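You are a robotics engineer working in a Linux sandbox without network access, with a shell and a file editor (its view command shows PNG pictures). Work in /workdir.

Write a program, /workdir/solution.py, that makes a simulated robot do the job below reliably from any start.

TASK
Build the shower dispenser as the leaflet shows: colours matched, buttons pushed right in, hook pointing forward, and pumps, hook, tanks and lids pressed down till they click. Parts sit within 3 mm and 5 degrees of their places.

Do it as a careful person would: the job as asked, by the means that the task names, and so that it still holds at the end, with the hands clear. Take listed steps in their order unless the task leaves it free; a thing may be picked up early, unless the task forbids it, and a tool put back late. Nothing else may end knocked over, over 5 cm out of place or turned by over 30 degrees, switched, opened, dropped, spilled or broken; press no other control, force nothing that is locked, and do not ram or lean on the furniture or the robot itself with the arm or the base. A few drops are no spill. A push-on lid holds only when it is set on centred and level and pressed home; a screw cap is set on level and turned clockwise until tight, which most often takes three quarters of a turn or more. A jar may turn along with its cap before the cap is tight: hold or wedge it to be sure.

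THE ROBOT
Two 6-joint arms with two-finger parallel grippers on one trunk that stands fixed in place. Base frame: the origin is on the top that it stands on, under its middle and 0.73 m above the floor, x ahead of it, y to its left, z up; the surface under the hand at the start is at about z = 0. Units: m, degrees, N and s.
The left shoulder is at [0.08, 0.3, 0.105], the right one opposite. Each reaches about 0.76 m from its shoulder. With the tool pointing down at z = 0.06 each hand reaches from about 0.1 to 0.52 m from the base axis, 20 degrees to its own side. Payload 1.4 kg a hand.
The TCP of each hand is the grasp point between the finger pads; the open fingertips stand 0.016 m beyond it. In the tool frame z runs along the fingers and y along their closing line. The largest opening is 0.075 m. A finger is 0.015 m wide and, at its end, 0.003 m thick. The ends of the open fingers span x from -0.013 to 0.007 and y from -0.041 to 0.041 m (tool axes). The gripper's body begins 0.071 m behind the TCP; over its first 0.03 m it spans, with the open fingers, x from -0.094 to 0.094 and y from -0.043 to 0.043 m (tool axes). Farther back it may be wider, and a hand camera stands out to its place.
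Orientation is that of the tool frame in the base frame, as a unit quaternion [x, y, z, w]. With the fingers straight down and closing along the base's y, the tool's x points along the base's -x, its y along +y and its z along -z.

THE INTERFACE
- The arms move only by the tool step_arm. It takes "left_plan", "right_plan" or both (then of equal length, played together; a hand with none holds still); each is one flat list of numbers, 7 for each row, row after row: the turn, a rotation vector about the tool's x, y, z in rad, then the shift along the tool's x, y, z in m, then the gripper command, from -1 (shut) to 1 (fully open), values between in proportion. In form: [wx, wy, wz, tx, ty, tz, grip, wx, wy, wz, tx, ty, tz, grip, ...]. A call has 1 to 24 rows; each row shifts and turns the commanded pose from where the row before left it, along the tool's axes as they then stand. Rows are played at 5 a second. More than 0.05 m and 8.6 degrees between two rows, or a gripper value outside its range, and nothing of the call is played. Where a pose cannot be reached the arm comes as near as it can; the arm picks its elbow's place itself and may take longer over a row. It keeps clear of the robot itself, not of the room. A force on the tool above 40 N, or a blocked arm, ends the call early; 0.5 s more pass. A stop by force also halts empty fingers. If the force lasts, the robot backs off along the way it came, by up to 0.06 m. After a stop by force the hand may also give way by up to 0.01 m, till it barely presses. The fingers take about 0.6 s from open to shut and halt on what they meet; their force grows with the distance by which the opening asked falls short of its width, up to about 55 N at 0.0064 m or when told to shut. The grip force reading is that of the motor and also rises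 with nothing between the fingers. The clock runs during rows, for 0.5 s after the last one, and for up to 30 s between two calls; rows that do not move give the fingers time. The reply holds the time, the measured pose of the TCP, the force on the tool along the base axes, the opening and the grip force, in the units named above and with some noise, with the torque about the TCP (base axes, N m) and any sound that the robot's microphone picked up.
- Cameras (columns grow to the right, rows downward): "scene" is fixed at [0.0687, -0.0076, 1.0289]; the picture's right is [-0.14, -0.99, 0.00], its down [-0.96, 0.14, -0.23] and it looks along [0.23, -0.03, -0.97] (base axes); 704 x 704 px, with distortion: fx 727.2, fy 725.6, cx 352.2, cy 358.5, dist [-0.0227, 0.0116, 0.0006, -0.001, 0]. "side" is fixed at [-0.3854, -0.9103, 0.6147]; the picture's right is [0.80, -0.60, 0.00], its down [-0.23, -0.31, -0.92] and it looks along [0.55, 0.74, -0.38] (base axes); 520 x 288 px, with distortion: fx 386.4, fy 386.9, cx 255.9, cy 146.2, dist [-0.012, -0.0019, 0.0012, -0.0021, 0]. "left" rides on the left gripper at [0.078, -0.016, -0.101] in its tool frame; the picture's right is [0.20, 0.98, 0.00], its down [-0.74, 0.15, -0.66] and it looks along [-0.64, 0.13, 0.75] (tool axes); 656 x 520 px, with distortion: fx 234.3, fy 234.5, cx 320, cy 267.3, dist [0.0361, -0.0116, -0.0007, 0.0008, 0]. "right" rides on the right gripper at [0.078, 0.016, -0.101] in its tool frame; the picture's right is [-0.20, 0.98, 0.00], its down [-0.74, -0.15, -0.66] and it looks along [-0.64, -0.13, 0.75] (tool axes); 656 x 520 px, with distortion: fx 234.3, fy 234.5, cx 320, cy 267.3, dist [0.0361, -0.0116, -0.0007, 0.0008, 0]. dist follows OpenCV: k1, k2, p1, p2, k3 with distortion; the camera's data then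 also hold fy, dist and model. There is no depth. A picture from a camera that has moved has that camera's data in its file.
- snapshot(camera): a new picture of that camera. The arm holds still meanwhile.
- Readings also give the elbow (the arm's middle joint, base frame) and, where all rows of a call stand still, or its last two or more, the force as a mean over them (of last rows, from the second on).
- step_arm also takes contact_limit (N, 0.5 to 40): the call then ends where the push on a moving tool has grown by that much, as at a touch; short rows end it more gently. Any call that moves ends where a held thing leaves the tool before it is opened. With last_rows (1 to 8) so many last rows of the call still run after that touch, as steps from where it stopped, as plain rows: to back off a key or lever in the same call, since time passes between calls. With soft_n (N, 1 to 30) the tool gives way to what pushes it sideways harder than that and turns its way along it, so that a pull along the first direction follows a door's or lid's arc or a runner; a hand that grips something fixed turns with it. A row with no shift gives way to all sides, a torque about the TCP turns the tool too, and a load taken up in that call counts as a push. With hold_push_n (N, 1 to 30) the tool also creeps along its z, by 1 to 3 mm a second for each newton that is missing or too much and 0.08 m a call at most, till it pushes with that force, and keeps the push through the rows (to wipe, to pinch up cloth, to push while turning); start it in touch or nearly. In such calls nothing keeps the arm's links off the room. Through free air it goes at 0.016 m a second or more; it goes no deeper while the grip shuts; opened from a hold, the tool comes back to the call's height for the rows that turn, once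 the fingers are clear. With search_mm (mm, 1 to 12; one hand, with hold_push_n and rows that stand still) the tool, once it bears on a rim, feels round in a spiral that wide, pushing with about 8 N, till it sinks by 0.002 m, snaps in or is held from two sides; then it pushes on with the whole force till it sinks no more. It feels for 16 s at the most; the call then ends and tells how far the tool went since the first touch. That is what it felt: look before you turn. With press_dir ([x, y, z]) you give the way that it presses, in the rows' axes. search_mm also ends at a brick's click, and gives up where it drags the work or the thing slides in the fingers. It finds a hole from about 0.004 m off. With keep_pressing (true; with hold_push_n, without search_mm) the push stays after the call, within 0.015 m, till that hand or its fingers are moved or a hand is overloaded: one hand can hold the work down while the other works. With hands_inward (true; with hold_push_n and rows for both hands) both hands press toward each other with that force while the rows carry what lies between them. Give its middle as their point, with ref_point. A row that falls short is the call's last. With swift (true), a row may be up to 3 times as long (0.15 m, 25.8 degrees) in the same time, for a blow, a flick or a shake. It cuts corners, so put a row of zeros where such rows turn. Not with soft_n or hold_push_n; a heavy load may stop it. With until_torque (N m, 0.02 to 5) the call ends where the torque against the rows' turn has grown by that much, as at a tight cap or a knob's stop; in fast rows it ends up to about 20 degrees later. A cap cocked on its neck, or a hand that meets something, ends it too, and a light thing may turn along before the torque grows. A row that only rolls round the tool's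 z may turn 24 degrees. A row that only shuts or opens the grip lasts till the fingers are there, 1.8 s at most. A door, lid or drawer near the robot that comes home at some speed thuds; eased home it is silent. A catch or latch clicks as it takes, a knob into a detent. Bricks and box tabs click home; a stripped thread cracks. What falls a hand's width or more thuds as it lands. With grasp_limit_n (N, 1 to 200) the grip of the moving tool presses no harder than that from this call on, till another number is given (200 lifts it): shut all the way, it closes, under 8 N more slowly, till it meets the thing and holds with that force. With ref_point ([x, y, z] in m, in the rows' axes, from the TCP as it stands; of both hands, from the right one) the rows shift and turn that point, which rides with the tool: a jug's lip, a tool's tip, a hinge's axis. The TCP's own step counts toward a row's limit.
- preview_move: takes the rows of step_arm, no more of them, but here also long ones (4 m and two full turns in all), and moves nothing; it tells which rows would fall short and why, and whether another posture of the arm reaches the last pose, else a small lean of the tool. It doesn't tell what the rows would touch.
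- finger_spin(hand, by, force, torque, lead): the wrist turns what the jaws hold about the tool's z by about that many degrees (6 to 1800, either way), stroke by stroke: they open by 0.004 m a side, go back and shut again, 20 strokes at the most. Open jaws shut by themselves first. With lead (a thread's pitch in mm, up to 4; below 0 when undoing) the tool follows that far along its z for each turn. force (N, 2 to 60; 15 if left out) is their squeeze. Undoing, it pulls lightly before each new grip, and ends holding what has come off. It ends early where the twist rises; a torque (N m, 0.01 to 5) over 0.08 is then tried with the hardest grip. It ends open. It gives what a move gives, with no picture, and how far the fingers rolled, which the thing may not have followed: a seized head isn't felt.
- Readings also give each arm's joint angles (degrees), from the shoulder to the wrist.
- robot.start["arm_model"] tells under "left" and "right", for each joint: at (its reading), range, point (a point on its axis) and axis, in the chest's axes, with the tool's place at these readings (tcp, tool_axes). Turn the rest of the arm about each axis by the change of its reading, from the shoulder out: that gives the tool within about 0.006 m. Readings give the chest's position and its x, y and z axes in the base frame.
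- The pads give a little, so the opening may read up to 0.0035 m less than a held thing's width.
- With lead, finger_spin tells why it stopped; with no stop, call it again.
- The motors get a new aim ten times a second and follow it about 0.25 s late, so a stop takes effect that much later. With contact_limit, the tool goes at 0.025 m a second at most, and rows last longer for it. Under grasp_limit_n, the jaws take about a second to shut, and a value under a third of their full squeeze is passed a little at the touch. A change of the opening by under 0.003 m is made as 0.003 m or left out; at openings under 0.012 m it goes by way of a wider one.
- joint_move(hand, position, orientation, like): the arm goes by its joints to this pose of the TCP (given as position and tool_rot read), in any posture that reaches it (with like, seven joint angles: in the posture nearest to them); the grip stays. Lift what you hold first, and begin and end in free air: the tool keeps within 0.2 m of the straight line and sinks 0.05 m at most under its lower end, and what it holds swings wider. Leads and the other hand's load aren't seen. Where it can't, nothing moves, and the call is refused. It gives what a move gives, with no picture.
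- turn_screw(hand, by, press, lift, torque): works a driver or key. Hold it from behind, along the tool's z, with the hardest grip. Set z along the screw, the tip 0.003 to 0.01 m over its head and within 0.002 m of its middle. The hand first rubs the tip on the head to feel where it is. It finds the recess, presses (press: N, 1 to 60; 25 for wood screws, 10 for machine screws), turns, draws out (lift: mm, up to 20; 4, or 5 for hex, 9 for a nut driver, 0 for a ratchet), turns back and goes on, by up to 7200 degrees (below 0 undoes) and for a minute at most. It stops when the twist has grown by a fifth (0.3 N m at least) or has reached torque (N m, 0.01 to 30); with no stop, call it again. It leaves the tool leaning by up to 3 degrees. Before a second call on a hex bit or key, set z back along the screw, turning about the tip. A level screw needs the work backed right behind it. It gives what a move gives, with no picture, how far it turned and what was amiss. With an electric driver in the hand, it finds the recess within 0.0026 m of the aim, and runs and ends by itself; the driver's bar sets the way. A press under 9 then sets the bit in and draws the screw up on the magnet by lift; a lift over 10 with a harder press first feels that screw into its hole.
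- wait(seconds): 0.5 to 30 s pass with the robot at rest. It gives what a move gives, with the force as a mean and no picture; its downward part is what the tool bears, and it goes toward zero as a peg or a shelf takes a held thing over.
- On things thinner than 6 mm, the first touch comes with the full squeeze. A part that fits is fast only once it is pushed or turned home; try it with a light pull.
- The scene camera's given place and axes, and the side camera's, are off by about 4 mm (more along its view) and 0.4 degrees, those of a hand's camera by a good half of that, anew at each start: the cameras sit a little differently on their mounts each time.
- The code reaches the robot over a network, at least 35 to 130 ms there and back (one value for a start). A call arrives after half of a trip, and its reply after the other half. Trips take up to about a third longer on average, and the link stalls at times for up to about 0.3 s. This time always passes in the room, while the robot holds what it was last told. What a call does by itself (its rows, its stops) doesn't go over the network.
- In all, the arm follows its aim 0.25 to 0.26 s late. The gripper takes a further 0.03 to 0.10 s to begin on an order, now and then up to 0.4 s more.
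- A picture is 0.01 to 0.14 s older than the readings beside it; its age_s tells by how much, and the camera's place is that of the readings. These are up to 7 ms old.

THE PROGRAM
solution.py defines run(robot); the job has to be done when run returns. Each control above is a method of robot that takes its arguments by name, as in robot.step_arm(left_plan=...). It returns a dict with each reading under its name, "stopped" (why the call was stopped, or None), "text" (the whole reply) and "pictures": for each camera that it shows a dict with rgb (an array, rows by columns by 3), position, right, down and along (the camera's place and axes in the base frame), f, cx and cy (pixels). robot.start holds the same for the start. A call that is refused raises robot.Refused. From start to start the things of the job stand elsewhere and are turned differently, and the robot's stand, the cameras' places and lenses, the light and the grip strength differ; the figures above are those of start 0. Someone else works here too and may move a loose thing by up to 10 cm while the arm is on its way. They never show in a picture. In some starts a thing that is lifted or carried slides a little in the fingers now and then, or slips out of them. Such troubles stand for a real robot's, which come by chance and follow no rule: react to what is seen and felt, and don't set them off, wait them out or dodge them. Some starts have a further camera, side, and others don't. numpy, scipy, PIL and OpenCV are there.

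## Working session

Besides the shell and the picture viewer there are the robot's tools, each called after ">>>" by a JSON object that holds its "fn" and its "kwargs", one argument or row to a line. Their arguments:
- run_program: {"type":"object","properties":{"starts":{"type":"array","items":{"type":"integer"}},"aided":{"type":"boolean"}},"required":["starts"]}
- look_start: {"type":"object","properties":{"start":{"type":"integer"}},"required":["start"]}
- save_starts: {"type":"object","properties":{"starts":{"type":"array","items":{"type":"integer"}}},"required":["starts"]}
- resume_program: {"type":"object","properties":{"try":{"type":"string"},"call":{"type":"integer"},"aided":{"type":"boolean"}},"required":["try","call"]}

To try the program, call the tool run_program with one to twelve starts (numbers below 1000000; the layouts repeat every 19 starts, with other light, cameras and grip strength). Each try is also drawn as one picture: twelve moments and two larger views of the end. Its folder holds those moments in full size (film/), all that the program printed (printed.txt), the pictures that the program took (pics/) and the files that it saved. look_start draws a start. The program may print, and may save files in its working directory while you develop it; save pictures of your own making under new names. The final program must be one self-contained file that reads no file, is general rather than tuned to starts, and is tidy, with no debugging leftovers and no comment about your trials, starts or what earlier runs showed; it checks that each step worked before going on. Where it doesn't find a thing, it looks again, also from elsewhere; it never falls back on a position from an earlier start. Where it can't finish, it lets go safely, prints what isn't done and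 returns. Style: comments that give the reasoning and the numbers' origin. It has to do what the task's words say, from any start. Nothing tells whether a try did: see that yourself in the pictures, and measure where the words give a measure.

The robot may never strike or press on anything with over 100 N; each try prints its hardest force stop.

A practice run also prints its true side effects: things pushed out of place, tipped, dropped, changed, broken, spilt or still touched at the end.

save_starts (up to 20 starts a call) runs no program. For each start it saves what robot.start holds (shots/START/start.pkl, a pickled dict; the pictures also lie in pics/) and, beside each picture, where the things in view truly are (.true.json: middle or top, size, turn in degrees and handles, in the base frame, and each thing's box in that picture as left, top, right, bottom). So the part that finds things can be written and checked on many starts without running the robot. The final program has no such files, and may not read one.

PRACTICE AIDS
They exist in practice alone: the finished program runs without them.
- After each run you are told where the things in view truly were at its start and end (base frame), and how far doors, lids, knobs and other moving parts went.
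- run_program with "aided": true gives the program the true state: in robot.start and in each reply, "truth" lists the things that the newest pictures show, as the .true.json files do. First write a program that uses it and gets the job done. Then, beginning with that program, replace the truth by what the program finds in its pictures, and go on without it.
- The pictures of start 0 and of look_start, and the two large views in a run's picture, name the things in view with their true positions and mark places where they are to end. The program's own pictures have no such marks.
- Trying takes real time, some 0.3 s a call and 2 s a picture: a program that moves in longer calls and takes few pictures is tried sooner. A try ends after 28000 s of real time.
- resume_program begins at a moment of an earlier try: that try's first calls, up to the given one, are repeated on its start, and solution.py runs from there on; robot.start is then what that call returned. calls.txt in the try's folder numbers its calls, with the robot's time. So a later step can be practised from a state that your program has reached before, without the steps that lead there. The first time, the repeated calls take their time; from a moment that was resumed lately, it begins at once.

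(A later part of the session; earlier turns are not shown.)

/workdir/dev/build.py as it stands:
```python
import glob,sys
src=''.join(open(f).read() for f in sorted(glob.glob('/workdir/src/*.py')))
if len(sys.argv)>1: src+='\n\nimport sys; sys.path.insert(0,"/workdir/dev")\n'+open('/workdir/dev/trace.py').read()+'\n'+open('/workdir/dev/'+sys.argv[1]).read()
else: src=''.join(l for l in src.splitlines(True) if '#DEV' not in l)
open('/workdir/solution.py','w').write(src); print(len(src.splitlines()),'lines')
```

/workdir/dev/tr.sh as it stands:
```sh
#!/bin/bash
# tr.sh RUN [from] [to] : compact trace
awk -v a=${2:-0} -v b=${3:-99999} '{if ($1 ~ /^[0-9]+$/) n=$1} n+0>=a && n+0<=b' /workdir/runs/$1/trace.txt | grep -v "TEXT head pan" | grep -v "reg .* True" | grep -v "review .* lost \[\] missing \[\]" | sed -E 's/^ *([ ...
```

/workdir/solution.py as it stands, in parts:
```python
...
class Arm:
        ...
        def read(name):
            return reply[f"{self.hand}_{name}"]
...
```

>>> {"fn": "run_program", "kwargs": {
  "starts": [1169,1170,1171,1172,1173,1174,1175,1176,1177,1184,1186,1187],
  "aided": true
}}

```text
start 1169: the program ran to its end; ended at 1613 s after 707 calls; force stops 0; side effects: none; picture: runs/038_start1169/film.png
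truly, at the start (base frame, m): blue push button middle [0.198, -0.425, 0.023], turned 169.0 degrees; pink push button middle [0.237, 0.105, 0.023], turned -90.0 degrees; green push button middle [0.224, 0.166, 0.023], turned -161.0 degrees; pump unit middle [0.293, 0.158, 0.024], turned 110.0 degrees; blue shampoo tank middle [0.431, -0.262, 0.039], turned -57.0 degrees; blue tank lid middle [0.322, 0.23, 0.021], turned -90.0 degrees; pump unit middle [0.424, -0.125, 0.024], turned 118.0 degrees; pink conditioner tank middle [0.426, 0.151, 0.039], turned 2.0 degrees; pink tank lid middle [0.445, -0.407, 0.021], turned 92.0 degrees; pump unit middle [0.353, -0.338, 0.024], turned -155.0 degrees; green body wash tank middle [0.413, 0.069, 0.039], turned 64.0 degrees; green tank lid middle [0.316, -0.439, 0.02], turned -115.0 degrees; flannel hook middle [0.256, -0.341, 0.02], turned -102.0 degrees; small yellow t-shirt middle [0.407, 0.429, 0.028], its own corners (two of the hem, then the upper outer ends) [[0.344, 0.447, 0.002], [0.373, 0.36, 0.002], [0.403, 0.333, 0.001], [0.363, 0.511, 0.001]], the middle of its top edge [0.507, 0.408, 0.002], 20% lying open; dispenser body middle [0.318, -0.088, 0.057], turned -90.0 degrees; brown work board middle [0.322, -0.075, 0.01], turned -90.0 degrees
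truly, at the end (base frame, m): blue push button middle [0.28, -0.011, 0.037], turned -90.0 degrees; pink push button middle [0.28, -0.075, 0.037], turned -90.0 degrees; green push button middle [0.28, -0.139, 0.037], turned 90.0 degrees; pump unit middle [0.325, -0.139, 0.055], turned 132.0 degrees; blue shampoo tank middle [0.325, -0.011, 0.11], turned 90.0 degrees; blue tank lid middle [0.325, -0.011, 0.16], turned -90.0 degrees; pump unit middle [0.325, -0.075, 0.055], turned -144.0 degrees; pink conditioner tank middle [0.325, -0.075, 0.11], turned 90.0 degrees; pink tank lid middle [0.325, -0.075, 0.16], turned -90.0 degrees; pump unit middle [0.325, -0.011, 0.055], turned -174.0 degrees; green body wash tank middle [0.325, -0.139, 0.11], turned 89.0 degrees; green tank lid middle [0.325, -0.139, 0.16], turned 90.0 degrees; flannel hook middle [0.31, -0.185, 0.062], turned -90.0 degrees
All parts are in their places.

start 1170: the program ran to its end; ended at 1638 s after 676 calls; force stops 0; side effects: none; picture: runs/038_start1170/film.png
truly, at the start (base frame, m): blue push button middle [0.164, -0.175, 0.023], turned -57.0 degrees; pink push button middle [0.157, 0.204, 0.023], turned 168.0 degrees; green push button middle [0.146, 0.36, 0.023], turned 170.0 degrees; pump unit middle [0.332, 0.011, 0.024], turned -76.0 degrees; blue shampoo tank middle [0.332, -0.11, 0.039], turned 9.0 degrees; blue tank lid middle [0.272, 0.38, 0.021], turned -90.0 degrees; pump unit middle [0.452, 0.314, 0.012], turned 19.0 degrees; pink conditioner tank middle [0.357, 0.322, 0.039], turned 141.0 degrees; pink tank lid middle [0.332, -0.279, 0.021], turned -6.0 degrees; pump unit middle [0.478, -0.211, 0.012], turned 54.0 degrees; green body wash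 tank middle [0.366, 0.216, 0.039], turned -96.0 degrees; green tank lid middle [0.272, -0.2, 0.021], turned -90.0 degrees; flannel hook middle [0.184, -0.115, 0.036], turned -90.0 degrees; dispenser leaflet middle [0.542, 0.061, 0.133], turned -92.0 degrees; dispenser body middle [0.268, 0.062, 0.057], turned -90.0 degrees; brown work board middle [0.272, 0.075, 0.01], turned -90.0 degrees
truly, at the end (base frame, m): blue push button middle [0.23, 0.139, 0.037], turned -90.0 degrees; pink push button middle [0.23, 0.075, 0.037], turned 90.0 degrees; green push button middle [0.23, 0.011, 0.037], turned -90.0 degrees; pump unit middle [0.275, 0.011, 0.055], turned 6.0 degrees; blue shampoo tank middle [0.275, 0.139, 0.11], turned 90.0 degrees; blue tank lid middle [0.275, 0.139, 0.16], turned 91.0 degrees; pump unit middle [0.275, 0.139, 0.055], turned -173.0 degrees; pink conditioner tank middle [0.275, 0.075, 0.11], turned 180.0 degrees; pink tank lid middle [0.275, 0.075, 0.16], turned 89.0 degrees; pump unit middle [0.275, 0.075, 0.055], turned -138.0 degrees; green body wash tank middle [0.275, 0.011, 0.11], turned -90.0 degrees; green tank lid middle [0.275, 0.011, 0.16], turned -180.0 degrees; flannel hook middle [0.26, -0.036, 0.062], turned -90.0 degrees; small yellow t-shirt middle [0.357, 0.579, 0.028], its own corners (two of the hem, then the upper outer ends) [[0.294, 0.597, 0.002], [0.323, 0.51, 0.002], [0.353, 0.483, 0.001], [0.313, 0.661, 0.001]], the middle of its top edge [0.457, 0.558, 0.002], 20% lying open
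All parts are in their places.

start 1171: the program ran to its end; ended at 1519 s after 646 calls; force stops 0; side effects: none; picture: runs/038_start1171/film.png
truly, at the start (base frame, m): blue push button middle [0.288, -0.363, 0.023], turned -170.0 degrees; pink push button middle [0.271, 0.116, 0.023], turned -60.0 degrees; green push button middle [0.195, 0.258, 0.023], turned -41.0 degrees; pump unit middle [0.418, -0.132, 0.024], turned -134.0 degrees; blue shampoo tank middle [0.337, -0.199, 0.039], turned 164.0 degrees; blue tank lid middle [0.322, 0.28, 0.021], turned -90.0 degrees; pump unit middle [0.362, 0.147, 0.024], turned 107.0 degrees; pink conditioner tank middle [0.431, 0.287, 0.039], turned -104.0 degrees; pink tank lid middle [0.412, -0.325, 0.021], turned -90.0 degrees; pump unit middle [0.42, -0.381, 0.024], turned -128.0 degrees; green body wash tank middle [0.432, 0.123, 0.039], turned 40.0 degrees; green tank lid middle [0.322, -0.3, 0.021], turned -90.0 degrees; flannel hook middle [0.227, -0.28, 0.02], turned 149.0 degrees; small yellow t-shirt middle [0.407, 0.479, 0.028], its own corners (two of the hem, then the upper outer ends) [[0.344, 0.497, 0.002], [0.373, 0.41, 0.002], [0.403, 0.383, 0.001], [0.363, 0.561, 0.001]], the middle of its top edge [0.507, 0.458, 0.002], 20% lying open; dispenser body middle [0.318, -0.038, 0.057], turned -90.0 degrees; brown work board middle [0.322, -0.025, 0.01], turned -90.0 degrees
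truly, at the end (base frame, m): blue push button middle [0.281, 0.04, 0.037], turned 90.0 degrees; pink push button middle [0.281, -0.024, 0.037], turned -90.0 degrees; green push button middle [0.28, -0.088, 0.037], turned -90.0 degrees; pump unit middle [0.326, -0.025, 0.055], turned -148.0 degrees; blue shampoo tank middle [0.326, 0.039, 0.11], turned 90.0 degrees; blue tank lid middle [0.326, 0.039, 0.16], turned 180.0 degrees; pump unit middle [0.325, -0.089, 0.055], turned 126.0 degrees; pink conditioner tank middle [0.326, -0.025, 0.11], turned 90.0 degrees; pink tank lid middle [0.326, -0.025, 0.16], turned 0.0 degrees; pump unit middle [0.326, 0.039, 0.055], turned 166.0 degrees; green body wash tank middle [0.325, -0.089, 0.11], turned -91.0 degrees; green tank lid middle [0.325, -0.089, 0.16], turned -91.0 degrees; flannel hook middle [0.31, -0.135, 0.062], turned -90.0 degrees
All parts are in their places.

start 1172: the program ran to its end; ended at 1580 s after 667 calls; force stops 0; side effects: none; picture: runs/038_start1172/film.png
truly, at the start (base frame, m): blue push button middle [0.248, -0.262, 0.023], turned -100.0 degrees; pink push button middle [0.26, 0.244, 0.023], turned 77.0 degrees; green push button middle [0.2, 0.3, 0.023], turned -159.0 degrees; pump unit middle [0.54, 0.398, 0.012], turned 32.0 degrees; blue shampoo tank middle [0.4, -0.204, 0.039], turned 61.0 degrees; blue tank lid middle [0.303, 0.334, 0.021], turned -19.0 degrees; pump unit middle [0.412, 0.251, 0.024], turned 176.0 degrees; pink conditioner tank middle [0.412, 0.305, 0.06], turned -90.0 degrees; pink tank lid middle [0.419, -0.32, 0.021], turned -93.0 degrees; pump unit middle [0.434, -0.114, 0.024], turned 144.0 degrees; green body wash tank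 middle [0.406, 0.178, 0.039], turned 157.0 degrees; green tank lid middle [0.326, -0.321, 0.021], turned 63.0 degrees; flannel hook middle [0.234, -0.165, 0.036], turned -90.0 degrees; small yellow t-shirt middle [0.407, 0.529, 0.028], its own corners (two of the hem, then the upper outer ends) [[0.344, 0.547, 0.002], [0.373, 0.46, 0.002], [0.403, 0.433, 0.001], [0.363, 0.611, 0.001]], the middle of its top edge [0.507, 0.508, 0.002], 20% lying open; brown work board middle [0.322, 0.025, 0.01], turned -90.0 degrees; dispenser body middle [0.317, 0.012, 0.057], turned -90.0 degrees
truly, at the end (base frame, m): blue push button middle [0.28, 0.089, 0.037], turned 90.0 degrees; pink push button middle [0.28, 0.025, 0.037], turned 90.0 degrees; green push button middle [0.28, -0.039, 0.037], turned 90.0 degrees; pump unit middle [0.325, 0.025, 0.055], turned 98.0 degrees; blue shampoo tank middle [0.325, 0.089, 0.11], turned 89.0 degrees; blue tank lid middle [0.325, 0.089, 0.16], turned 179.0 degrees; pump unit middle [0.325, 0.089, 0.055], turned -159.0 degrees; pink conditioner tank middle [0.325, 0.025, 0.11], turned -90.0 degrees; pink tank lid middle [0.325, 0.025, 0.16], turned 0.0 degrees; pump unit middle [0.325, -0.039, 0.055], turned -169.0 degrees; green body wash tank middle [0.325, -0.039, 0.11], turned -90.0 degrees; green tank lid middle [0.325, -0.039, 0.16], turned -1.0 degrees; flannel hook middle [0.31, -0.086, 0.062], turned -90.0 degrees
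All parts are in their places.

start 1173: the program ran to its end; ended at 1752 s after 725 calls; force stops 0; side effects: none; picture: runs/038_start1173/film.png
truly, at the start (base frame, m): blue push button middle [0.175, -0.229, 0.023], turned 20.0 degrees; pink push button middle [0.221, 0.249, 0.023], turned -119.0 degrees; green push button middle [0.156, 0.361, 0.023], turned 118.0 degrees; pump unit middle [0.407, -0.008, 0.024], turned 140.0 degrees; blue shampoo tank middle [0.305, -0.093, 0.039], turned 4.0 degrees; blue tank lid middle [0.272, 0.38, 0.021], turned -90.0 degrees; pump unit middle [0.342, 0.116, 0.024], turned 150.0 degrees; pink conditioner tank middle [0.392, 0.397, 0.039], turned -14.0 degrees; pink tank lid middle [0.378, -0.29, 0.02], turned -57.0 degrees; pump unit middle [0.095, 0.038, 0.012], turned 166.0 degrees; green body wash tank middle [0.39, 0.242, 0.039], turned -1.0 degrees; green tank lid middle [0.278, -0.233, 0.021], turned 83.0 degrees; flannel hook middle [0.178, -0.09, 0.02], turned 141.0 degrees; dispenser leaflet middle [0.542, 0.075, 0.133], turned -90.0 degrees; brown work board middle [0.272, 0.075, 0.01], turned -90.0 degrees; dispenser body middle [0.268, 0.062, 0.057], turned -90.0 degrees
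truly, at the end (base frame, m): blue push button middle [0.23, 0.139, 0.037], turned 90.0 degrees; pink push button middle [0.23, 0.075, 0.037], turned -90.0 degrees; green push button middle [0.23, 0.012, 0.037], turned -90.0 degrees; pump unit middle [0.275, 0.075, 0.055], turned -176.0 degrees; blue shampoo tank middle [0.275, 0.139, 0.11], turned 91.0 degrees; blue tank lid middle [0.275, 0.139, 0.16], turned 91.0 degrees; pump unit middle [0.275, 0.139, 0.055], turned -152.0 degrees; pink conditioner tank middle [0.275, 0.075, 0.11], turned -180.0 degrees; pink tank lid middle [0.275, 0.075, 0.16], turned 90.0 degrees; pump unit middle [0.275, 0.011, 0.055], turned 45.0 degrees; green body wash tank middle [0.275, 0.011, 0.11], turned -90.0 degrees; green tank lid middle [0.275, 0.011, 0.16], turned 1.0 degrees; flannel hook middle [0.259, -0.035, 0.062], turned -90.0 degrees; small yellow t-shirt middle [0.357, 0.579, 0.028], its own corners (two of the hem, then the upper outer ends) [[0.294, 0.597, 0.002], [0.323, 0.51, 0.002], [0.353, 0.483, 0.001], [0.313, 0.661, 0.001]], the middle of its top edge [0.457, 0.558, 0.002], 20% lying open
Setback: the pink tank looks different each time.
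Setback: the pink tank looks different each time.
All parts are in their places.

start 1174: the program ran to its end; ended at 1610 s after 664 calls; force stops 0; side effects: none; picture: runs/038_start1174/film.png
truly, at the start (base frame, m): blue push button middle [0.238, -0.326, 0.023], turned -46.0 degrees; pink push button middle [0.22, 0.22, 0.023], turned 1.0 degrees; green push button middle [0.224, 0.291, 0.023], turned 43.0 degrees; pump unit middle [0.32, 0.176, 0.024], turned 90.0 degrees; blue shampoo tank middle [0.441, -0.185, 0.039], turned 2.0 degrees; blue tank lid middle [0.328, 0.32, 0.021], turned 56.0 degrees; pump unit middle [0.501, 0.327, 0.012], turned -63.0 degrees; pink conditioner tank middle [0.412, 0.305, 0.06], turned -90.0 degrees; pink tank lid middle [0.424, -0.342, 0.019], turned -115.0 degrees; pump unit middle [0.37, -0.136, 0.024], turned -102.0 degrees; green body wash tank middle [0.401, 0.194, 0.039], turned -174.0 degrees; green tank lid middle [0.319, -0.32, 0.021], turned -82.0 degrees; flannel hook middle [0.296, -0.216, 0.02], turned 178.0 degrees; small yellow t-shirt middle [0.407, 0.529, 0.028], its own corners (two of the hem, then the upper outer ends) [[0.344, 0.547, 0.002], [0.373, 0.46, 0.002], [0.403, 0.433, 0.001], [0.363, 0.611, 0.001]], the middle of its top edge [0.507, 0.508, 0.002], 20% lying open; brown work board middle [0.322, 0.025, 0.01], turned -90.0 degrees; dispenser body middle [0.317, 0.012, 0.057], turned -90.0 degrees
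truly, at the end (base frame, m): blue push button middle [0.281, 0.088, 0.037], turned -90.0 degrees; pink push button middle [0.28, 0.024, 0.037], turned -90.0 degrees; green push button middle [0.28, -0.04, 0.037], turned -90.0 degrees; pump unit middle [0.325, -0.039, 0.055], turned -157.0 degrees; blue shampoo tank middle [0.326, 0.089, 0.11], turned 180.0 degrees; blue tank lid middle [0.326, 0.089, 0.16], turned -90.0 degrees; pump unit middle [0.326, 0.089, 0.055], turned -175.0 degrees; pink conditioner tank middle [0.325, 0.025, 0.11], turned -180.0 degrees; pink tank lid middle [0.325, 0.025, 0.16], turned 90.0 degrees; pump unit middle [0.325, 0.025, 0.055], turned 169.0 degrees; green body wash tank middle [0.325, -0.039, 0.11], turned -90.0 degrees; green tank lid middle [0.325, -0.039, 0.16], turned 1.0 degrees; flannel hook middle [0.31, -0.086, 0.062], turned -90.0 degrees
All parts are in their places.

start 1175: the program ran to its end; ended at 1429 s after 615 calls; force stops 0; side effects: none; picture: runs/038_start1175/film.png
truly, at the start (base frame, m): blue push button middle [0.187, -0.495, 0.023], turned 79.0 degrees; pink push button middle [0.251, -0.036, 0.023], turned -161.0 degrees; green push button middle [0.237, 0.085, 0.023], turned -90.0 degrees; pump unit middle [0.404, -0.242, 0.024], turned 64.0 degrees; blue shampoo tank middle [0.45, -0.429, 0.039], turned 1.0 degrees; blue tank lid middle [0.295, 0.146, 0.021], turned 174.0 degrees; pump unit middle [0.409, -0.176, 0.024], turned 106.0 degrees; pink conditioner tank middle [0.356, 0.051, 0.039], turned -73.0 degrees; pink tank lid middle [0.436, -0.503, 0.021], turned -81.0 degrees; pump unit middle [0.324, -0.509, 0.024], turned 154.0 degrees; green body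 wash tank middle [0.445, -0.057, 0.04], turned -157.0 degrees; green tank lid middle [0.322, -0.45, 0.021], turned -90.0 degrees; flannel hook middle [0.256, -0.385, 0.02], turned -147.0 degrees; small yellow t-shirt middle [0.407, 0.329, 0.028], its own corners (two of the hem, then the upper outer ends) [[0.344, 0.347, 0.002], [0.373, 0.26, 0.002], [0.403, 0.233, 0.001], [0.363, 0.411, 0.001]], the middle of its top edge [0.507, 0.308, 0.002], 20% lying open; dispenser body middle [0.318, -0.188, 0.057], turned -90.0 degrees; brown work board middle [0.322, -0.175, 0.01], turned -90.0 degrees
truly, at the end (base frame, m): blue push button middle [0.28, -0.112, 0.037], turned 90.0 degrees; pink push button middle [0.28, -0.175, 0.037], turned -90.0 degrees; green push button middle [0.28, -0.24, 0.037], turned -90.0 degrees; pump unit middle [0.325, -0.175, 0.055], turned 157.0 degrees; blue shampoo tank middle [0.325, -0.111, 0.11], turned 180.0 degrees; blue tank lid middle [0.325, -0.111, 0.16], turned -91.0 degrees; pump unit middle [0.325, -0.239, 0.055], turned 126.0 degrees; pink conditioner tank middle [0.325, -0.175, 0.11], turned -180.0 degrees; pink tank lid middle [0.325, -0.175, 0.16], turned -90.0 degrees; pump unit middle [0.325, -0.111, 0.055], turned 157.0 degrees; green body wash tank middle [0.325, -0.239, 0.11], turned 90.0 degrees; green tank lid middle [0.325, -0.239, 0.16], turned -90.0 degrees; flannel hook middle [0.31, -0.286, 0.062], turned -90.0 degrees
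All parts are in their places.

start 1176: the program ran to its end; ended at 1773 s after 750 calls; force stops 0; side effects: none; picture: runs/038_start1176/film.png
truly, at the start (base frame, m): blue push button middle [0.226, -0.283, 0.023], turned -72.0 degrees; pink push button middle [0.237, 0.205, 0.023], turned -90.0 degrees; green push button middle [0.204, 0.301, 0.023], turned 19.0 degrees; pump unit middle [0.432, 0.121, 0.024], turned -31.0 degrees; blue shampoo tank middle [0.377, -0.165, 0.039], turned 81.0 degrees; blue tank lid middle [0.356, 0.353, 0.021], turned 18.0 degrees; pump unit middle [0.293, 0.193, 0.024], turned 159.0 degrees; pink conditioner tank middle [0.441, 0.307, 0.039], turned 19.0 degrees; pink tank lid middle [0.431, -0.303, 0.021], turned -150.0 degrees; pump unit middle [0.452, -0.141, 0.024], turned -14.0 degrees; green body wash tank middle [0.441, 0.191, 0.039], turned -12.0 degrees; green tank lid middle [0.342, -0.275, 0.021], turned -147.0 degrees; flannel hook middle [0.234, -0.165, 0.036], turned -90.0 degrees; small yellow t-shirt middle [0.407, 0.529, 0.028], its own corners (two of the hem, then the upper outer ends) [[0.344, 0.547, 0.002], [0.373, 0.46, 0.002], [0.403, 0.433, 0.001], [0.363, 0.611, 0.001]], the middle of its top edge [0.507, 0.508, 0.002], 20% lying open; brown work board middle [0.322, 0.025, 0.01], turned -90.0 degrees; dispenser body middle [0.318, 0.012, 0.057], turned -90.0 degrees
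truly, at the end (base frame, m): blue push button middle [0.28, 0.089, 0.037], turned 90.0 degrees; pink push button middle [0.28, 0.026, 0.037], turned -90.0 degrees; green push button middle [0.28, -0.039, 0.037], turned -90.0 degrees; pump unit middle [0.325, 0.025, 0.055], turned 172.0 degrees; blue shampoo tank middle [0.325, 0.089, 0.11], turned 90.0 degrees; blue tank lid middle [0.325, 0.089, 0.16], turned -179.0 degrees; pump unit middle [0.325, -0.039, 0.055], turned -168.0 degrees; pink conditioner tank middle [0.325, 0.025, 0.11], turned -180.0 degrees; pink tank lid middle [0.325, 0.025, 0.16], turned -90.0 degrees; pump unit middle [0.325, 0.089, 0.055], turned -141.0 degrees; green body wash tank middle [0.325, -0.039, 0.11], turned -180.0 degrees; green tank lid middle [0.325, -0.039, 0.16], turned -90.0 degrees; flannel hook middle [0.31, -0.085, 0.062], turned -90.0 degrees
Setback: the right arm was stopped (out of reach).
Setback: the left arm is held up.
Setback: the right arm is held up.
Setback: the right arm is held up.
All parts are in their places.

start 1177: the program ran to its end; ended at 1531 s after 624 calls; force stops 0; side effects: none; picture: runs/038_start1177/film.png
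truly, at the start (base frame, m): blue push button middle [0.147, -0.228, 0.023], turned 138.0 degrees; pink push button middle [0.206, 0.229, 0.023], turned 164.0 degrees; green push button middle [0.15, 0.329, 0.023], turned -23.0 degrees; pump unit middle [0.434, 0.247, 0.012], turned 0.0 degrees; blue shampoo tank middle [0.355, -0.114, 0.039], turned 136.0 degrees; blue tank lid middle [0.272, 0.38, 0.021], turned -90.0 degrees; pump unit middle [0.34, 0.149, 0.024], turned -162.0 degrees; pink conditioner tank middle [0.355, 0.318, 0.039], turned -22.0 degrees; pink tank lid middle [0.393, -0.239, 0.021], turned 128.0 degrees; pump unit middle [0.427, -0.171, 0.017], turned -26.0 degrees; green body wash tank middle [0.323, 0.224, 0.039], turned -36.0 degrees; green tank lid middle [0.263, -0.272, 0.021], turned -92.0 degrees; flannel hook middle [0.228, -0.125, 0.02], turned -122.0 degrees; dispenser leaflet middle [0.542, 0.075, 0.133], turned -90.0 degrees; dispenser body middle [0.268, 0.062, 0.057], turned -90.0 degrees; brown work board middle [0.272, 0.075, 0.01], turned -90.0 degrees
truly, at the end (base frame, m): blue push button middle [0.23, 0.139, 0.037], turned -90.0 degrees; pink push button middle [0.23, 0.075, 0.037], turned 90.0 degrees; green push button middle [0.231, 0.011, 0.037], turned 90.0 degrees; pump unit middle [0.275, 0.139, 0.055], turned -84.0 degrees; blue shampoo tank middle [0.275, 0.139, 0.11], turned 90.0 degrees; blue tank lid middle [0.275, 0.139, 0.16], turned 90.0 degrees; pump unit middle [0.275, 0.075, 0.055], turned 169.0 degrees; pink conditioner tank middle [0.275, 0.075, 0.11], turned -180.0 degrees; pink tank lid middle [0.275, 0.075, 0.16], turned -180.0 degrees; pump unit middle [0.276, 0.011, 0.055], turned 171.0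 degrees; green body wash tank middle [0.276, 0.011, 0.11], turned -91.0 degrees; green tank lid middle [0.276, 0.011, 0.16], turned -90.0 degrees; flannel hook middle [0.26, -0.035, 0.062], turned -90.0 degrees; small yellow t-shirt middle [0.357, 0.579, 0.028], its own corners (two of the hem, then the upper outer ends) [[0.294, 0.597, 0.002], [0.323, 0.51, 0.002], [0.353, 0.483, 0.001], [0.313, 0.661, 0.001]], the middle of its top edge [0.457, 0.558, 0.002], 20% lying open
All parts are in their places.

start 1184: the program ran to its end; ended at 1639 s after 666 calls; force stops 0; side effects: none; picture: runs/038_start1184/film.png
truly, at the start (base frame, m): blue push button middle [0.149, -0.266, 0.023], turned -117.0 degrees; pink push button middle [0.163, 0.201, 0.023], turned 29.0 degrees; green push button middle [0.163, 0.308, 0.023], turned -176.0 degrees; pump unit middle [0.355, -0.025, 0.024], turned -114.0 degrees; blue shampoo tank middle [0.321, -0.106, 0.039], turned 154.0 degrees; blue tank lid middle [0.238, 0.404, 0.021], turned 87.0 degrees; pump unit middle [0.273, 0.243, 0.024], turned 128.0 degrees; pink conditioner tank middle [0.344, 0.363, 0.039], turned 99.0 degrees; pink tank lid middle [0.359, -0.2, 0.021], turned 93.0 degrees; pump unit middle [0.285, -0.284, 0.024], turned -157.0 degrees; green body wash tank middle [0.356, 0.21, 0.039], turned -70.0 degrees; green tank lid middle [0.272, -0.2, 0.021], turned -90.0 degrees; flannel hook middle [0.184, -0.115, 0.036], turned -90.0 degrees; dispenser leaflet middle [0.535, 0.166, 0.133], turned -90.0 degrees; brown work board middle [0.272, 0.075, 0.01], turned -90.0 degrees; dispenser body middle [0.268, 0.062, 0.057], turned -90.0 degrees
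truly, at the end (base frame, m): blue push button middle [0.229, 0.139, 0.037], turned 90.0 degrees; pink push button middle [0.23, 0.075, 0.037], turned -90.0 degrees; green push button middle [0.229, 0.011, 0.037], turned 90.0 degrees; pump unit middle [0.275, 0.011, 0.055], turned -174.0 degrees; blue shampoo tank middle [0.275, 0.139, 0.11], turned 90.0 degrees; blue tank lid middle [0.275, 0.139, 0.16], turned -89.0 degrees; pump unit middle [0.275, 0.139, 0.055], turned 172.0 degrees; pink conditioner tank middle [0.275, 0.075, 0.11], turned 91.0 degrees; pink tank lid middle [0.275, 0.075, 0.16], turned -180.0 degrees; pump unit middle [0.275, 0.075, 0.055], turned -146.0 degrees; green body wash tank middle [0.275, 0.011, 0.11], turned 0.0 degrees; green tank lid middle [0.275, 0.011, 0.16], turned 179.0 degrees; flannel hook middle [0.259, -0.036, 0.062], turned -90.0 degrees; small yellow t-shirt middle [0.357, 0.579, 0.028], its own corners (two of the hem, then the upper outer ends) [[0.294, 0.597, 0.002], [0.323, 0.51, 0.002], [0.353, 0.483, 0.001], [0.313, 0.661, 0.001]], the middle of its top edge [0.457, 0.558, 0.002], 20% lying open
truly, parts that move: teal gift box inner wall turns from 90 (shut) to 0 (open) degrees: -0 at the start, -0 to -0 on the way, -0 at the end
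Setback: the right arm was stopped (out of reach).
All parts are in their places.

start 1186: the program ran to its end; ended at 2005 s after 899 calls; force stops 0; side effects: none; picture: runs/038_start1186/film.png
truly, at the start (base frame, m): blue push button middle [0.241, -0.373, 0.023], turned -62.0 degrees; pink push button middle [0.251, 0.079, 0.023], turned 75.0 degrees; green push button middle [0.237, 0.185, 0.023], turned -90.0 degrees; pump unit middle [0.55, 0.166, 0.012], turned 18.0 degrees; blue shampoo tank middle [0.341, -0.27, 0.039], turned -41.0 degrees; blue tank lid middle [0.312, 0.252, 0.021], turned -91.0 degrees; pump unit middle [0.453, 0.226, 0.024], turned 145.0 degrees; pink conditioner tank middle [0.387, 0.177, 0.039], turned -179.0 degrees; pink tank lid middle [0.383, -0.446, 0.017], turned 10.0 degrees; pump unit middle [0.432, -0.21, 0.024], turned 143.0 degrees; green body wash tank middle [0.406, 0.059, 0.039], turned -82.0 degrees; green tank lid middle [0.322, -0.35, 0.021], turned -90.0 degrees; flannel hook middle [0.215, -0.238, 0.02], turned -96.0 degrees; small yellow t-shirt middle [0.407, 0.429, 0.028], its own corners (two of the hem, then the upper outer ends) [[0.344, 0.447, 0.002], [0.373, 0.36, 0.002], [0.403, 0.333, 0.001], [0.363, 0.511, 0.001]], the middle of its top edge [0.507, 0.408, 0.002], 20% lying open; dispenser body middle [0.318, -0.088, 0.057], turned -90.0 degrees; brown work board middle [0.322, -0.075, 0.01], turned -90.0 degrees
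truly, at the end (base frame, m): blue push button middle [0.28, -0.011, 0.037], turned -90.0 degrees; pink push button middle [0.28, -0.075, 0.037], turned 90.0 degrees; green push button middle [0.279, -0.138, 0.037], turned -90.0 degrees; pump unit middle [0.325, -0.011, 0.055], turned -154.0 degrees; blue shampoo tank middle [0.325, -0.011, 0.11], turned 90.0 degrees; blue tank lid middle [0.325, -0.011, 0.16], turned -91.0 degrees; pump unit middle [0.325, -0.139, 0.055], turned 139.0 degrees; pink conditioner tank middle [0.325, -0.075, 0.11], turned 179.0 degrees; pink tank lid middle [0.325, -0.075, 0.16], turned 179.0 degrees; pump unit middle [0.325, -0.075, 0.055], turned -170.0 degrees; green body wash tank middle [0.325, -0.139, 0.11], turned -89.0 degrees; green tank lid middle [0.325, -0.139, 0.16], turned -90.0 degrees; flannel hook middle [0.309, -0.185, 0.062], turned -90.0 degrees
Setback: the green button cannot be lined up.
Setback: the pink lid does not go into its seat.
Setback: the blue lid does not go into its seat.
All parts are in their places.

start 1187: the program ran to its end; ended at 1812 s after 721 calls; force stops 0; side effects: none; picture: runs/038_start1187/film.png
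truly, at the start (base frame, m): blue push button middle [0.173, -0.226, 0.023], turned 159.0 degrees; pink push button middle [0.221, 0.253, 0.023], turned 29.0 degrees; green push button middle [0.172, 0.327, 0.023], turned 121.0 degrees; pump unit middle [0.34, 0.186, 0.024], turned -88.0 degrees; blue shampoo tank middle [0.381, -0.113, 0.039], turned 2.0 degrees; blue tank lid middle [0.272, 0.38, 0.021], turned -90.0 degrees; pump unit middle [0.436, 0.32, 0.012], turned -43.0 degrees; pink conditioner tank middle [0.362, 0.355, 0.06], turned -90.0 degrees; pink tank lid middle [0.37, -0.281, 0.021], turned -18.0 degrees; pump unit middle [0.307, -0.115, 0.024], turned 52.0 degrees; green body wash tank middle [0.288, 0.308, 0.039], turned 173.0 degrees; green tank lid middle [0.265, -0.255, 0.021], turned -5.0 degrees; flannel hook middle [0.19, -0.091, 0.02], turned -38.0 degrees; dispenser leaflet middle [0.545, 0.074, 0.133], turned -89.0 degrees; brown work board middle [0.272, 0.075, 0.01], turned -90.0 degrees; dispenser body middle [0.268, 0.062, 0.057], turned -90.0 degrees
truly, at the end (base frame, m): blue push button middle [0.23, 0.139, 0.037], turned -90.0 degrees; pink push button middle [0.23, 0.075, 0.037], turned -90.0 degrees; green push button middle [0.23, 0.011, 0.037], turned -90.0 degrees; pump unit middle [0.275, 0.075, 0.055], turned -154.0 degrees; blue shampoo tank middle [0.275, 0.139, 0.11], turned 90.0 degrees; blue tank lid middle [0.275, 0.139, 0.16], turned 90.0 degrees; pump unit middle [0.275, 0.011, 0.055], turned 168.0 degrees; pink conditioner tank middle [0.275, 0.075, 0.11], turned -180.0 degrees; pink tank lid middle [0.275, 0.075, 0.16], turned 0.0 degrees; pump unit middle [0.275, 0.139, 0.055], turned -155.0 degrees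; green body wash tank middle [0.275, 0.011, 0.11], turned -89.0 degrees; green tank lid middle [0.275, 0.011, 0.16], turned -90.0 degrees; flannel hook middle [0.26, -0.036, 0.062], turned -90.0 degrees; small yellow t-shirt middle [0.357, 0.579, 0.028], its own corners (two of the hem, then the upper outer ends) [[0.294, 0.597, 0.002], [0.323, 0.51, 0.002], [0.353, 0.483, 0.001], [0.313, 0.661, 0.001]], the middle of its top edge [0.457, 0.558, 0.002], 20% lying open
All parts are in their places.
```

```bash
cd /workdir; diff -r src v/src_038 && echo "src = src_038"; tail -3 solution.py | cut -c1-100; echo; echo leant:; grep -c "leant" runs/038_*/trace.txt; grep -h "TEXT" runs/038_*/trace.txt | sed -E 's/^ *[0-9]+ +[0-9.]+ +//; s/[0-9.]+/N/g' | sort | uniq -c | sort -rn | cut -c1-200; grep -c "HOME" runs/038_*/trace.txt; bash dev/tr.sh 038_start1176 | grep -B9 -A3 "TROUBLE.*held up" | cut -c1-190
```

```text
src = src_038
    try: job.finish(); job.picture('scene')
    except BaseException: T(traceback.format_exc())
    T('END real %.0f cpu %.0f'%(time.time()-t0,time.process_time()))

leant:
runs/038_start1169/trace.txt:0
runs/038_start1170/trace.txt:0
runs/038_start1171/trace.txt:0
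runs/038_start1172/trace.txt:0
runs/038_start1173/trace.txt:0
runs/038_start1174/trace.txt:0
runs/038_start1175/trace.txt:0
runs/038_start1176/trace.txt:0
runs/038_start1177/trace.txt:0
runs/038_start1184/trace.txt:0
runs/038_start1186/trace.txt:0
runs/038_start1187/trace.txt:0
    120 TEXT heard: snap
      1 TEXT right hand out of reach, approached as far as the arm can: row N (row N: the arm would meet the robot's body; short by N m and N degrees)
      1 TEXT right hand out of reach, approached as far as the arm can: row N (row N: the arm would meet the other arm; short by N m and N degrees)
runs/038_start1169/trace.txt:16
runs/038_start1170/trace.txt:16
runs/038_start1171/trace.txt:16
runs/038_start1172/trace.txt:16
runs/038_start1173/trace.txt:16
runs/038_start1174/trace.txt:16
runs/038_start1175/trace.txt:16
runs/038_start1176/trace.txt:16
runs/038_start1177/trace.txt:16
runs/038_start1184/trace.txt:16
runs/038_start1186/trace.txt:16
runs/038_start1187/trace.txt:16
234 hand 0.83/42 [0.00 1.04 -0.12 -0.58 -0.07 -2.44] gap 35.0
234 true [-99 -82 51] tilt 1 yaw -89.0, est-true [0.5 -0.3 0.9]
234 place SEAT19 [-40 13 38] up[0 0 1] lean 31
236 hand 0.71/42 [0.04 0.90 -0.06 0.17 -0.13 -0.37] gap 35.0
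236 true [-78 12 57] tilt 2 yaw -90.0, est-true [-0.2 -0.9 0.8]
237 glide [1.89 -3.63 6.86] F [-0.9 -0.9 8.6]
243 glide [2.04 -5.35 7.14] F [-1.2 -1.8 6.9]
244 glide [8.23 -4.46 7.28] F [3.2 -3.4 1.8]
245 glide [2.46 2.16 -1.86] F [0.5 0.3 -2.1]
245 TROUBLE the left arm is held up 
246 hand 0.89/42 [-0.11 -0.02 0.12 0.38 -0.03 -0.60] gap 35.0
246 true [-74 16 61] tilt 4 yaw -90.0, est-true [-0.5 -0.4 0.6]
246 place stage [-100 -80 23] up[0 0 1] lean 32
--
263 hand 0.84/42 [0.15 0.43 -0.21 -0.56 0.19 -0.14] gap 35.1
263 true [-102 -82 57] tilt 0 yaw -179.0, est-true [0 1.1 0.6]
263 place SEAT19 [-40 13 38] up[0 0 1] lean 30
265 hand 0.72/42 [0.08 1.82 0.05 0.04 0.04 -0.77] gap 35.1
265 true [-79 8 59] tilt 1 yaw 91.0, est-true [0 -0.1 1]
266 glide [0.2 -0.64 7.46] F [-0.6 -0.6 7.6]
273 glide [1.56 3.06 6.89] F [-2.3 -2.2 6.9]
274 glide [7.04 2.39 8.51] F [2.9 3.3 2]
275 glide [1.46 -3.63 -0.45] F [0.9 -0.3 -2.5]
275 TROUBLE the right arm is held up 
276 hand 0.91/43 [-0.15 0.10 -0.16 0.37 0.11 -0.57] gap 35.1
276 true [-75 9 61] tilt 3 yaw 90.0, est-true [-0.7 0.3 1.4]
276 place stage [-100 70 23] up[0 0 1] lean 32
--
425 fingers 0.0 -> 15.3 58.9
426 glide [-1.55 0.11 -1.39] F [0.6 -0.6 -3.3]
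427 hand 0.32/75 [0.00 0.00 0.00 -0.00 -0.00 0.00] gap 15.1
427 true [-84 -177 67] tilt 5 yaw -88.0, est-true [-0.3 0.1 14.6]
427 place SEAT14 [5 -98 70] up[0 0 1] lean 10
429 hand 0.36/75 [0.00 0.00 0.00 -0.00 -0.00 0.00] gap 15.1
429 true [-7 -99 98] tilt 5 yaw -90.0, est-true [-0.3 -0 14.5]
435 glide [0.04 0.31 7.94] F [1.9 -0.5 8.7]
436 glide [-0.98 0.83 -0.96] F [-3.1 -3.2 -2.7]
436 TROUBLE the right arm is held up 
437 hand 0.39/73 [0.01 -0.01 0.43 0.13 0.26 0.36] gap 15.0
437 true [-8 -97 95] tilt 5 yaw -90.0, est-true [-1 0.4 14.1]
437 place stage [-110 0 34] up[0 0 1] lean 10
```

```bash
cd /workdir; bash dev/tr.sh 038_start1173 | grep -B14 "looks different" | cut -c1-170; echo =====; bash dev/tr.sh 038_start1186 | grep -B16 -A2 "TROUBLE" | cut -c1-150
```

```text
432 bear 10 [0.26 -2.13 -0.66] F [-1.4 -1.6 7.7] lag 2.1
433 TEXT heard: snap
433 bear 18 [-1.17 -1.87 -2] F [0.2 -0.3 17.6] lag 4.1
435 glide [-0.6 1.12 -1.98] F [0.5 -1.2 -1.3]
435 HOME hook true [-8 -98 62] tilt 0 yaw -90.0, est-true [-0 0.5 -0.5]
435 ADVANCE ['blue tank', 'pink tank', 'green tank']
438 pick blue tank [38 -155 39] up[-1 -0 -0] cost 3.5 right lean 10 w54 true [37 -155 39] tilt 90 yaw 4.0, est-true [0.8 0.1 -0.4]
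438 pick pink tank [125 335 39] up[-1 -0 0] cost 2.4 left lean 40 w54 true [124 335 39] tilt 90 yaw -15.0, est-true [1.1 0.1 0.3]
438 pick green tank [123 180 39] up[-1 0 0] cost 2.9 left lean 10 w54 true [122 180 39] tilt 90 yaw -1.0, est-true [1 0.1 -0.4]
438 pick pink tank [125 335 39] up[-1 -0 0] cost 2.4 left lean 40 w54 true [124 335 39] tilt 90 yaw -15.0, est-true [1.1 0.1 0.3]
440 pick pink tank [126 333 39] up[-1 -0 0.01] cost 2.1 left lean 30 w54 true [124 335 39] tilt 90 yaw -15.0, est-true [2.2 -1.9 -0.3]
442 pick pink tank [124 336 38] up[-1 0 -0.01] cost 1.8 left lean 40 w54 true [124 335 39] tilt 90 yaw -15.0, est-true [0.4 1 -1.4]
444 pick pink tank [126 333 39] up[-1 -0 0.01] cost 2.1 left lean 30 w54 true [124 335 39] tilt 90 yaw -15.0, est-true [2.1 -1.9 -0.3]
446 pick pink tank [124 336 38] up[-1 0 -0.01] cost 1.9 left lean 40 w54 true [124 335 39] tilt 90 yaw -15.0, est-true [0.5 0.8 -1.3]
448 TROUBLE the pink tank looks different each time 
448 ADVANCE ['blue tank', 'pink tank', 'green tank']
450 pick blue tank [38 -155 39] up[-1 -0 -0] cost 3.5 right lean 10 w54 true [37 -155 39] tilt 90 yaw 4.0, est-true [0.8 0.1 -0.4]
450 pick pink tank [126 333 39] up[-1 -0 0] cost 2.8 left lean 40 w54 true [124 335 39] tilt 90 yaw -15.0, est-true [2.1 -1.7 -0.3]
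450 pick green tank [123 180 39] up[-1 0 0] cost 2.9 left lean 10 w54 true [122 180 39] tilt 90 yaw -1.0, est-true [1 0.1 -0.4]
450 pick pink tank [126 333 39] up[-1 -0 0] cost 2.8 left lean 40 w54 true [124 335 39] tilt 90 yaw -15.0, est-true [2.1 -1.7 -0.3]
452 pick pink tank [126 333 39] up[-1 0 0.01] cost 2.1 left lean 30 w54 true [124 335 39] tilt 90 yaw -15.0, est-true [1.6 -2 -0.4]
454 pick pink tank [124 336 38] up[-1 0 -0.01] cost 1.8 left lean 40 w54 true [124 335 39] tilt 90 yaw -15.0, est-true [0.1 1 -1.3]
456 pick pink tank [126 333 39] up[-1 -0 0] cost 2.2 left lean 30 w54 true [124 335 39] tilt 90 yaw -15.0, est-true [1.9 -1.9 -0.3]
458 pick pink tank [124 336 38] up[-1 0 -0.01] cost 1.8 left lean 40 w54 true [124 335 39] tilt 90 yaw -15.0, est-true [0.4 0.9 -1.4]
460 TROUBLE the pink tank looks different each time 
=====
264 place SEAT19 [-40 -51 38] up[0 0 1] lean 32
266 hand 0.72/43 [0.09 0.52 -0.19 0.34 0.08 -0.36] gap 35.4
266 true [-79 -52 58] tilt 2 yaw -91.0, est-true [1.1 0.9 0.2]
267 glide [-0.33 -0.49 -4.5] F [1.2 -1.8 1.3]
271 settle x4 0.3 [0.10 0.06 -0.11 -0.14 0.20 0.36]
272 hand 0.77/42 [0.25 -0.77 0.16 0.57 -0.27 -0.91] gap 35.2
272 true [-63 -51 38] tilt 3 yaw -91.0, est-true [0.4 0.1 0.4]
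280 settle x8 3.4 [-0.30 0.16 0.42 1.76 2.30 1.67]
281 hand 0.82/42 [0.23 -0.22 0.14 0.39 -0.19 -0.58] gap 35.2
281 true [-63 -49 35] tilt 2 yaw -91.0, est-true [-0.9 0 0.6]
289 settle x8 4.0 [-0.48 0.09 0.30 0.92 2.86 2.49]
290 hand 0.83/42 [0.13 0.04 -0.05 0.39 -0.10 -0.54] gap 35.2
290 true [-62 -48 34] tilt 2 yaw -90.0, est-true [-0.7 0 1.1]
292 glide [-0.38 -0.51 -0.26] F [1.5 -1.3 0.4]
293 glide [-2.35 3.81 -5.71] F [1.1 -4 -0.5]
294 glide [-1.1 0.21 -4.11] F [0.3 2.9 -2.9]
294 TROUBLE the green button cannot be lined up 
295 hand 0.79/42 [0.14 -3.50 -0.25 3.10 0.47 -5.18] gap 35.2
295 true [-79 -51 58] tilt 3 yaw -91.0, est-true [-6.7 -0.3 4.9]
--
650 glide [-1.03 -1.26 -2.48] F [-2.6 -1.6 -2]
651 settle x1 0.7 [0.20 0.20 0.32 0.26 -0.45 0.32]
652 hand 0.70/45 [0.09 -0.10 -0.04 0.08 -0.10 0.41] gap 53.6
652 true [3 14 168] tilt 2 yaw 179.0, est-true [0.4 -0.3 0.5]
653 settle x1 0.3 [-0.01 0.02 -0.11 0.39 -0.04 -0.96]
654 hand 0.87/45 [-0.09 0.05 0.15 -0.10 0.02 -0.27] gap 53.6
654 true [5 12 170] tilt 2 yaw 179.0, est-true [0.4 -0.3 0.4]
654 gate [0.05 -0.12 -0.15 0.26 -0.63 1.38]
655 glide [1.29 0.09 2.27] F [-0.5 0.1 1.5]
656 bear 4 [1.98 -0.77 1.15] F [3 0.5 4.9] lag 2.9
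658 hand 0.77/45 [0.14 0.22 -0.01 -0.03 0.11 0.11] gap 53.6
658 true [6 13 164] tilt 2 yaw 179.0, est-true [0.4 0 0]
658 sink False [-1.05 0.01 2.02]
659 glide [-1.79 -0.4 -1.21] F [-2.3 0 -2.8]
661 glide [-2.15 -0.82 -0.21] F [-3.4 -0.9 -2.7]
662 glide [-2.14 -0.47 0.51] F [-3 -1.1 -2.1]
662 TROUBLE the pink lid does not go into its seat 
663 hand 0.86/45 [-0.14 -0.06 0.02 -0.17 -0.19 0.19] gap 53.6
663 true [5 12 189] tilt 4 yaw 179.0, est-true [0.3 0.4 0.5]
--
761 sink False [0.25 1.22 2.52]
762 glide [-2.89 -0.95 1.74] F [-3.3 4.5 -4.9]
764 settle x2 0.4 [-0.24 -0.19 -0.13 -0.52 0.05 -0.30]
765 hand 0.88/67 [0.00 1.88 -0.05 -0.84 -0.01 -0.19] gap 52.9
765 true [5 76 170] tilt 2 yaw -89.0, est-true [0.2 -0.5 0]
765 gate [1.71 -0.10 0.25 0.05 -0.83 1.01]
766 glide [-1.25 -1.61 4.1] F [3.5 -2.9 3.9]
767 bear 4 [-1.61 -1.4 3.07] F [-4.2 2.3 -0.1] lag 1.7
768 bear 7 [-2.19 -1.54 2.57] F [1.8 -1 7.9] lag 2.4
769 bear 10 [-2.41 -1.19 2] F [0.9 -1.2 11.2] lag 3.2
771 hand 0.84/52 [-0.13 -1.71 -0.03 0.95 -0.13 -0.05] gap 52.9
771 true [3 75 166] tilt 0 yaw -90.0, est-true [0.2 0.7 -0.2]
771 sink False [-4.25 -1.34 3.77]
772 glide [-1.81 -1.35 -0.31] F [-3 4.4 -4.3]
774 glide [-2.1 -3.87 -1.07] F [2.3 -3.7 3.4]
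775 glide [-2.41 -1.93 0.25] F [-7.8 5.7 -7.1]
775 TROUBLE the blue lid does not go into its seat 
776 hand 0.89/67 [0.07 1.72 -0.04 -0.88 0.12 -0.01] gap 52.9
776 true [2 74 188] tilt 2 yaw -91.0, est-true [1.1 -0.1 0.3]
```

```bash
cd /workdir/dev; python3 build.py; python3 lint.py | tail -1; cd ..; python3 -c "import ast;ast.parse(open('solution.py').read());print('parses')"; grep -n "debug\|DEV\|open(\|truth\|pickle\|/workdir" solution.py; diff v/plain_036.py solution.py; cp solution.py v/plain_039.py; md5sum solution.py; ls runs | grep -E "start11(8[89]|9[0-9])$"
```

```text
2427 lines
long lines 0 of 2433
parses
1699c1699,1701
<         for ahead, by in sorted(self.slides(), key=lambda slide: slide[0]):
---
>         # The tips keep 8 mm over the ground, and come down 14 mm behind the part. To rake in
>         # one that lies far out, the fingers must slant over it, and for that they need 30 mm.
>         for (ahead, by), behind in itertools.product(sorted(self.slides(), key=lambda slide: slide[0]), (14, 30)):
1702,1703c1704
<             # The tips come down 14 mm behind the part, and keep 8 mm over the ground.
<             run_up = unit(by) * (((middle - part.corners()) @ unit(by)).max() + 14 * MM)
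---
>             run_up = unit(by) * (((middle - part.corners()) @ unit(by)).max() + behind * MM)
1705,1706c1706,1707
<             tools = shift(start) @ leaning(45) @ shift(-TIPS.mean(0))
<             up, stroke = (part.corners()[:, 2].max() + 25 * MM - start[2]) * Z, by + 10 * MM * unit(by)
---
>             tools = shift(start) @ leaning(60) @ shift(-TIPS.mean(0))
>             up, stroke = (part.corners()[:, 2].max() + 25 * MM - start[2]) * Z, by + (behind - 4) * MM * unit(by)
28510b43b46f2d6f0295aa30915be03e  solution.py
```

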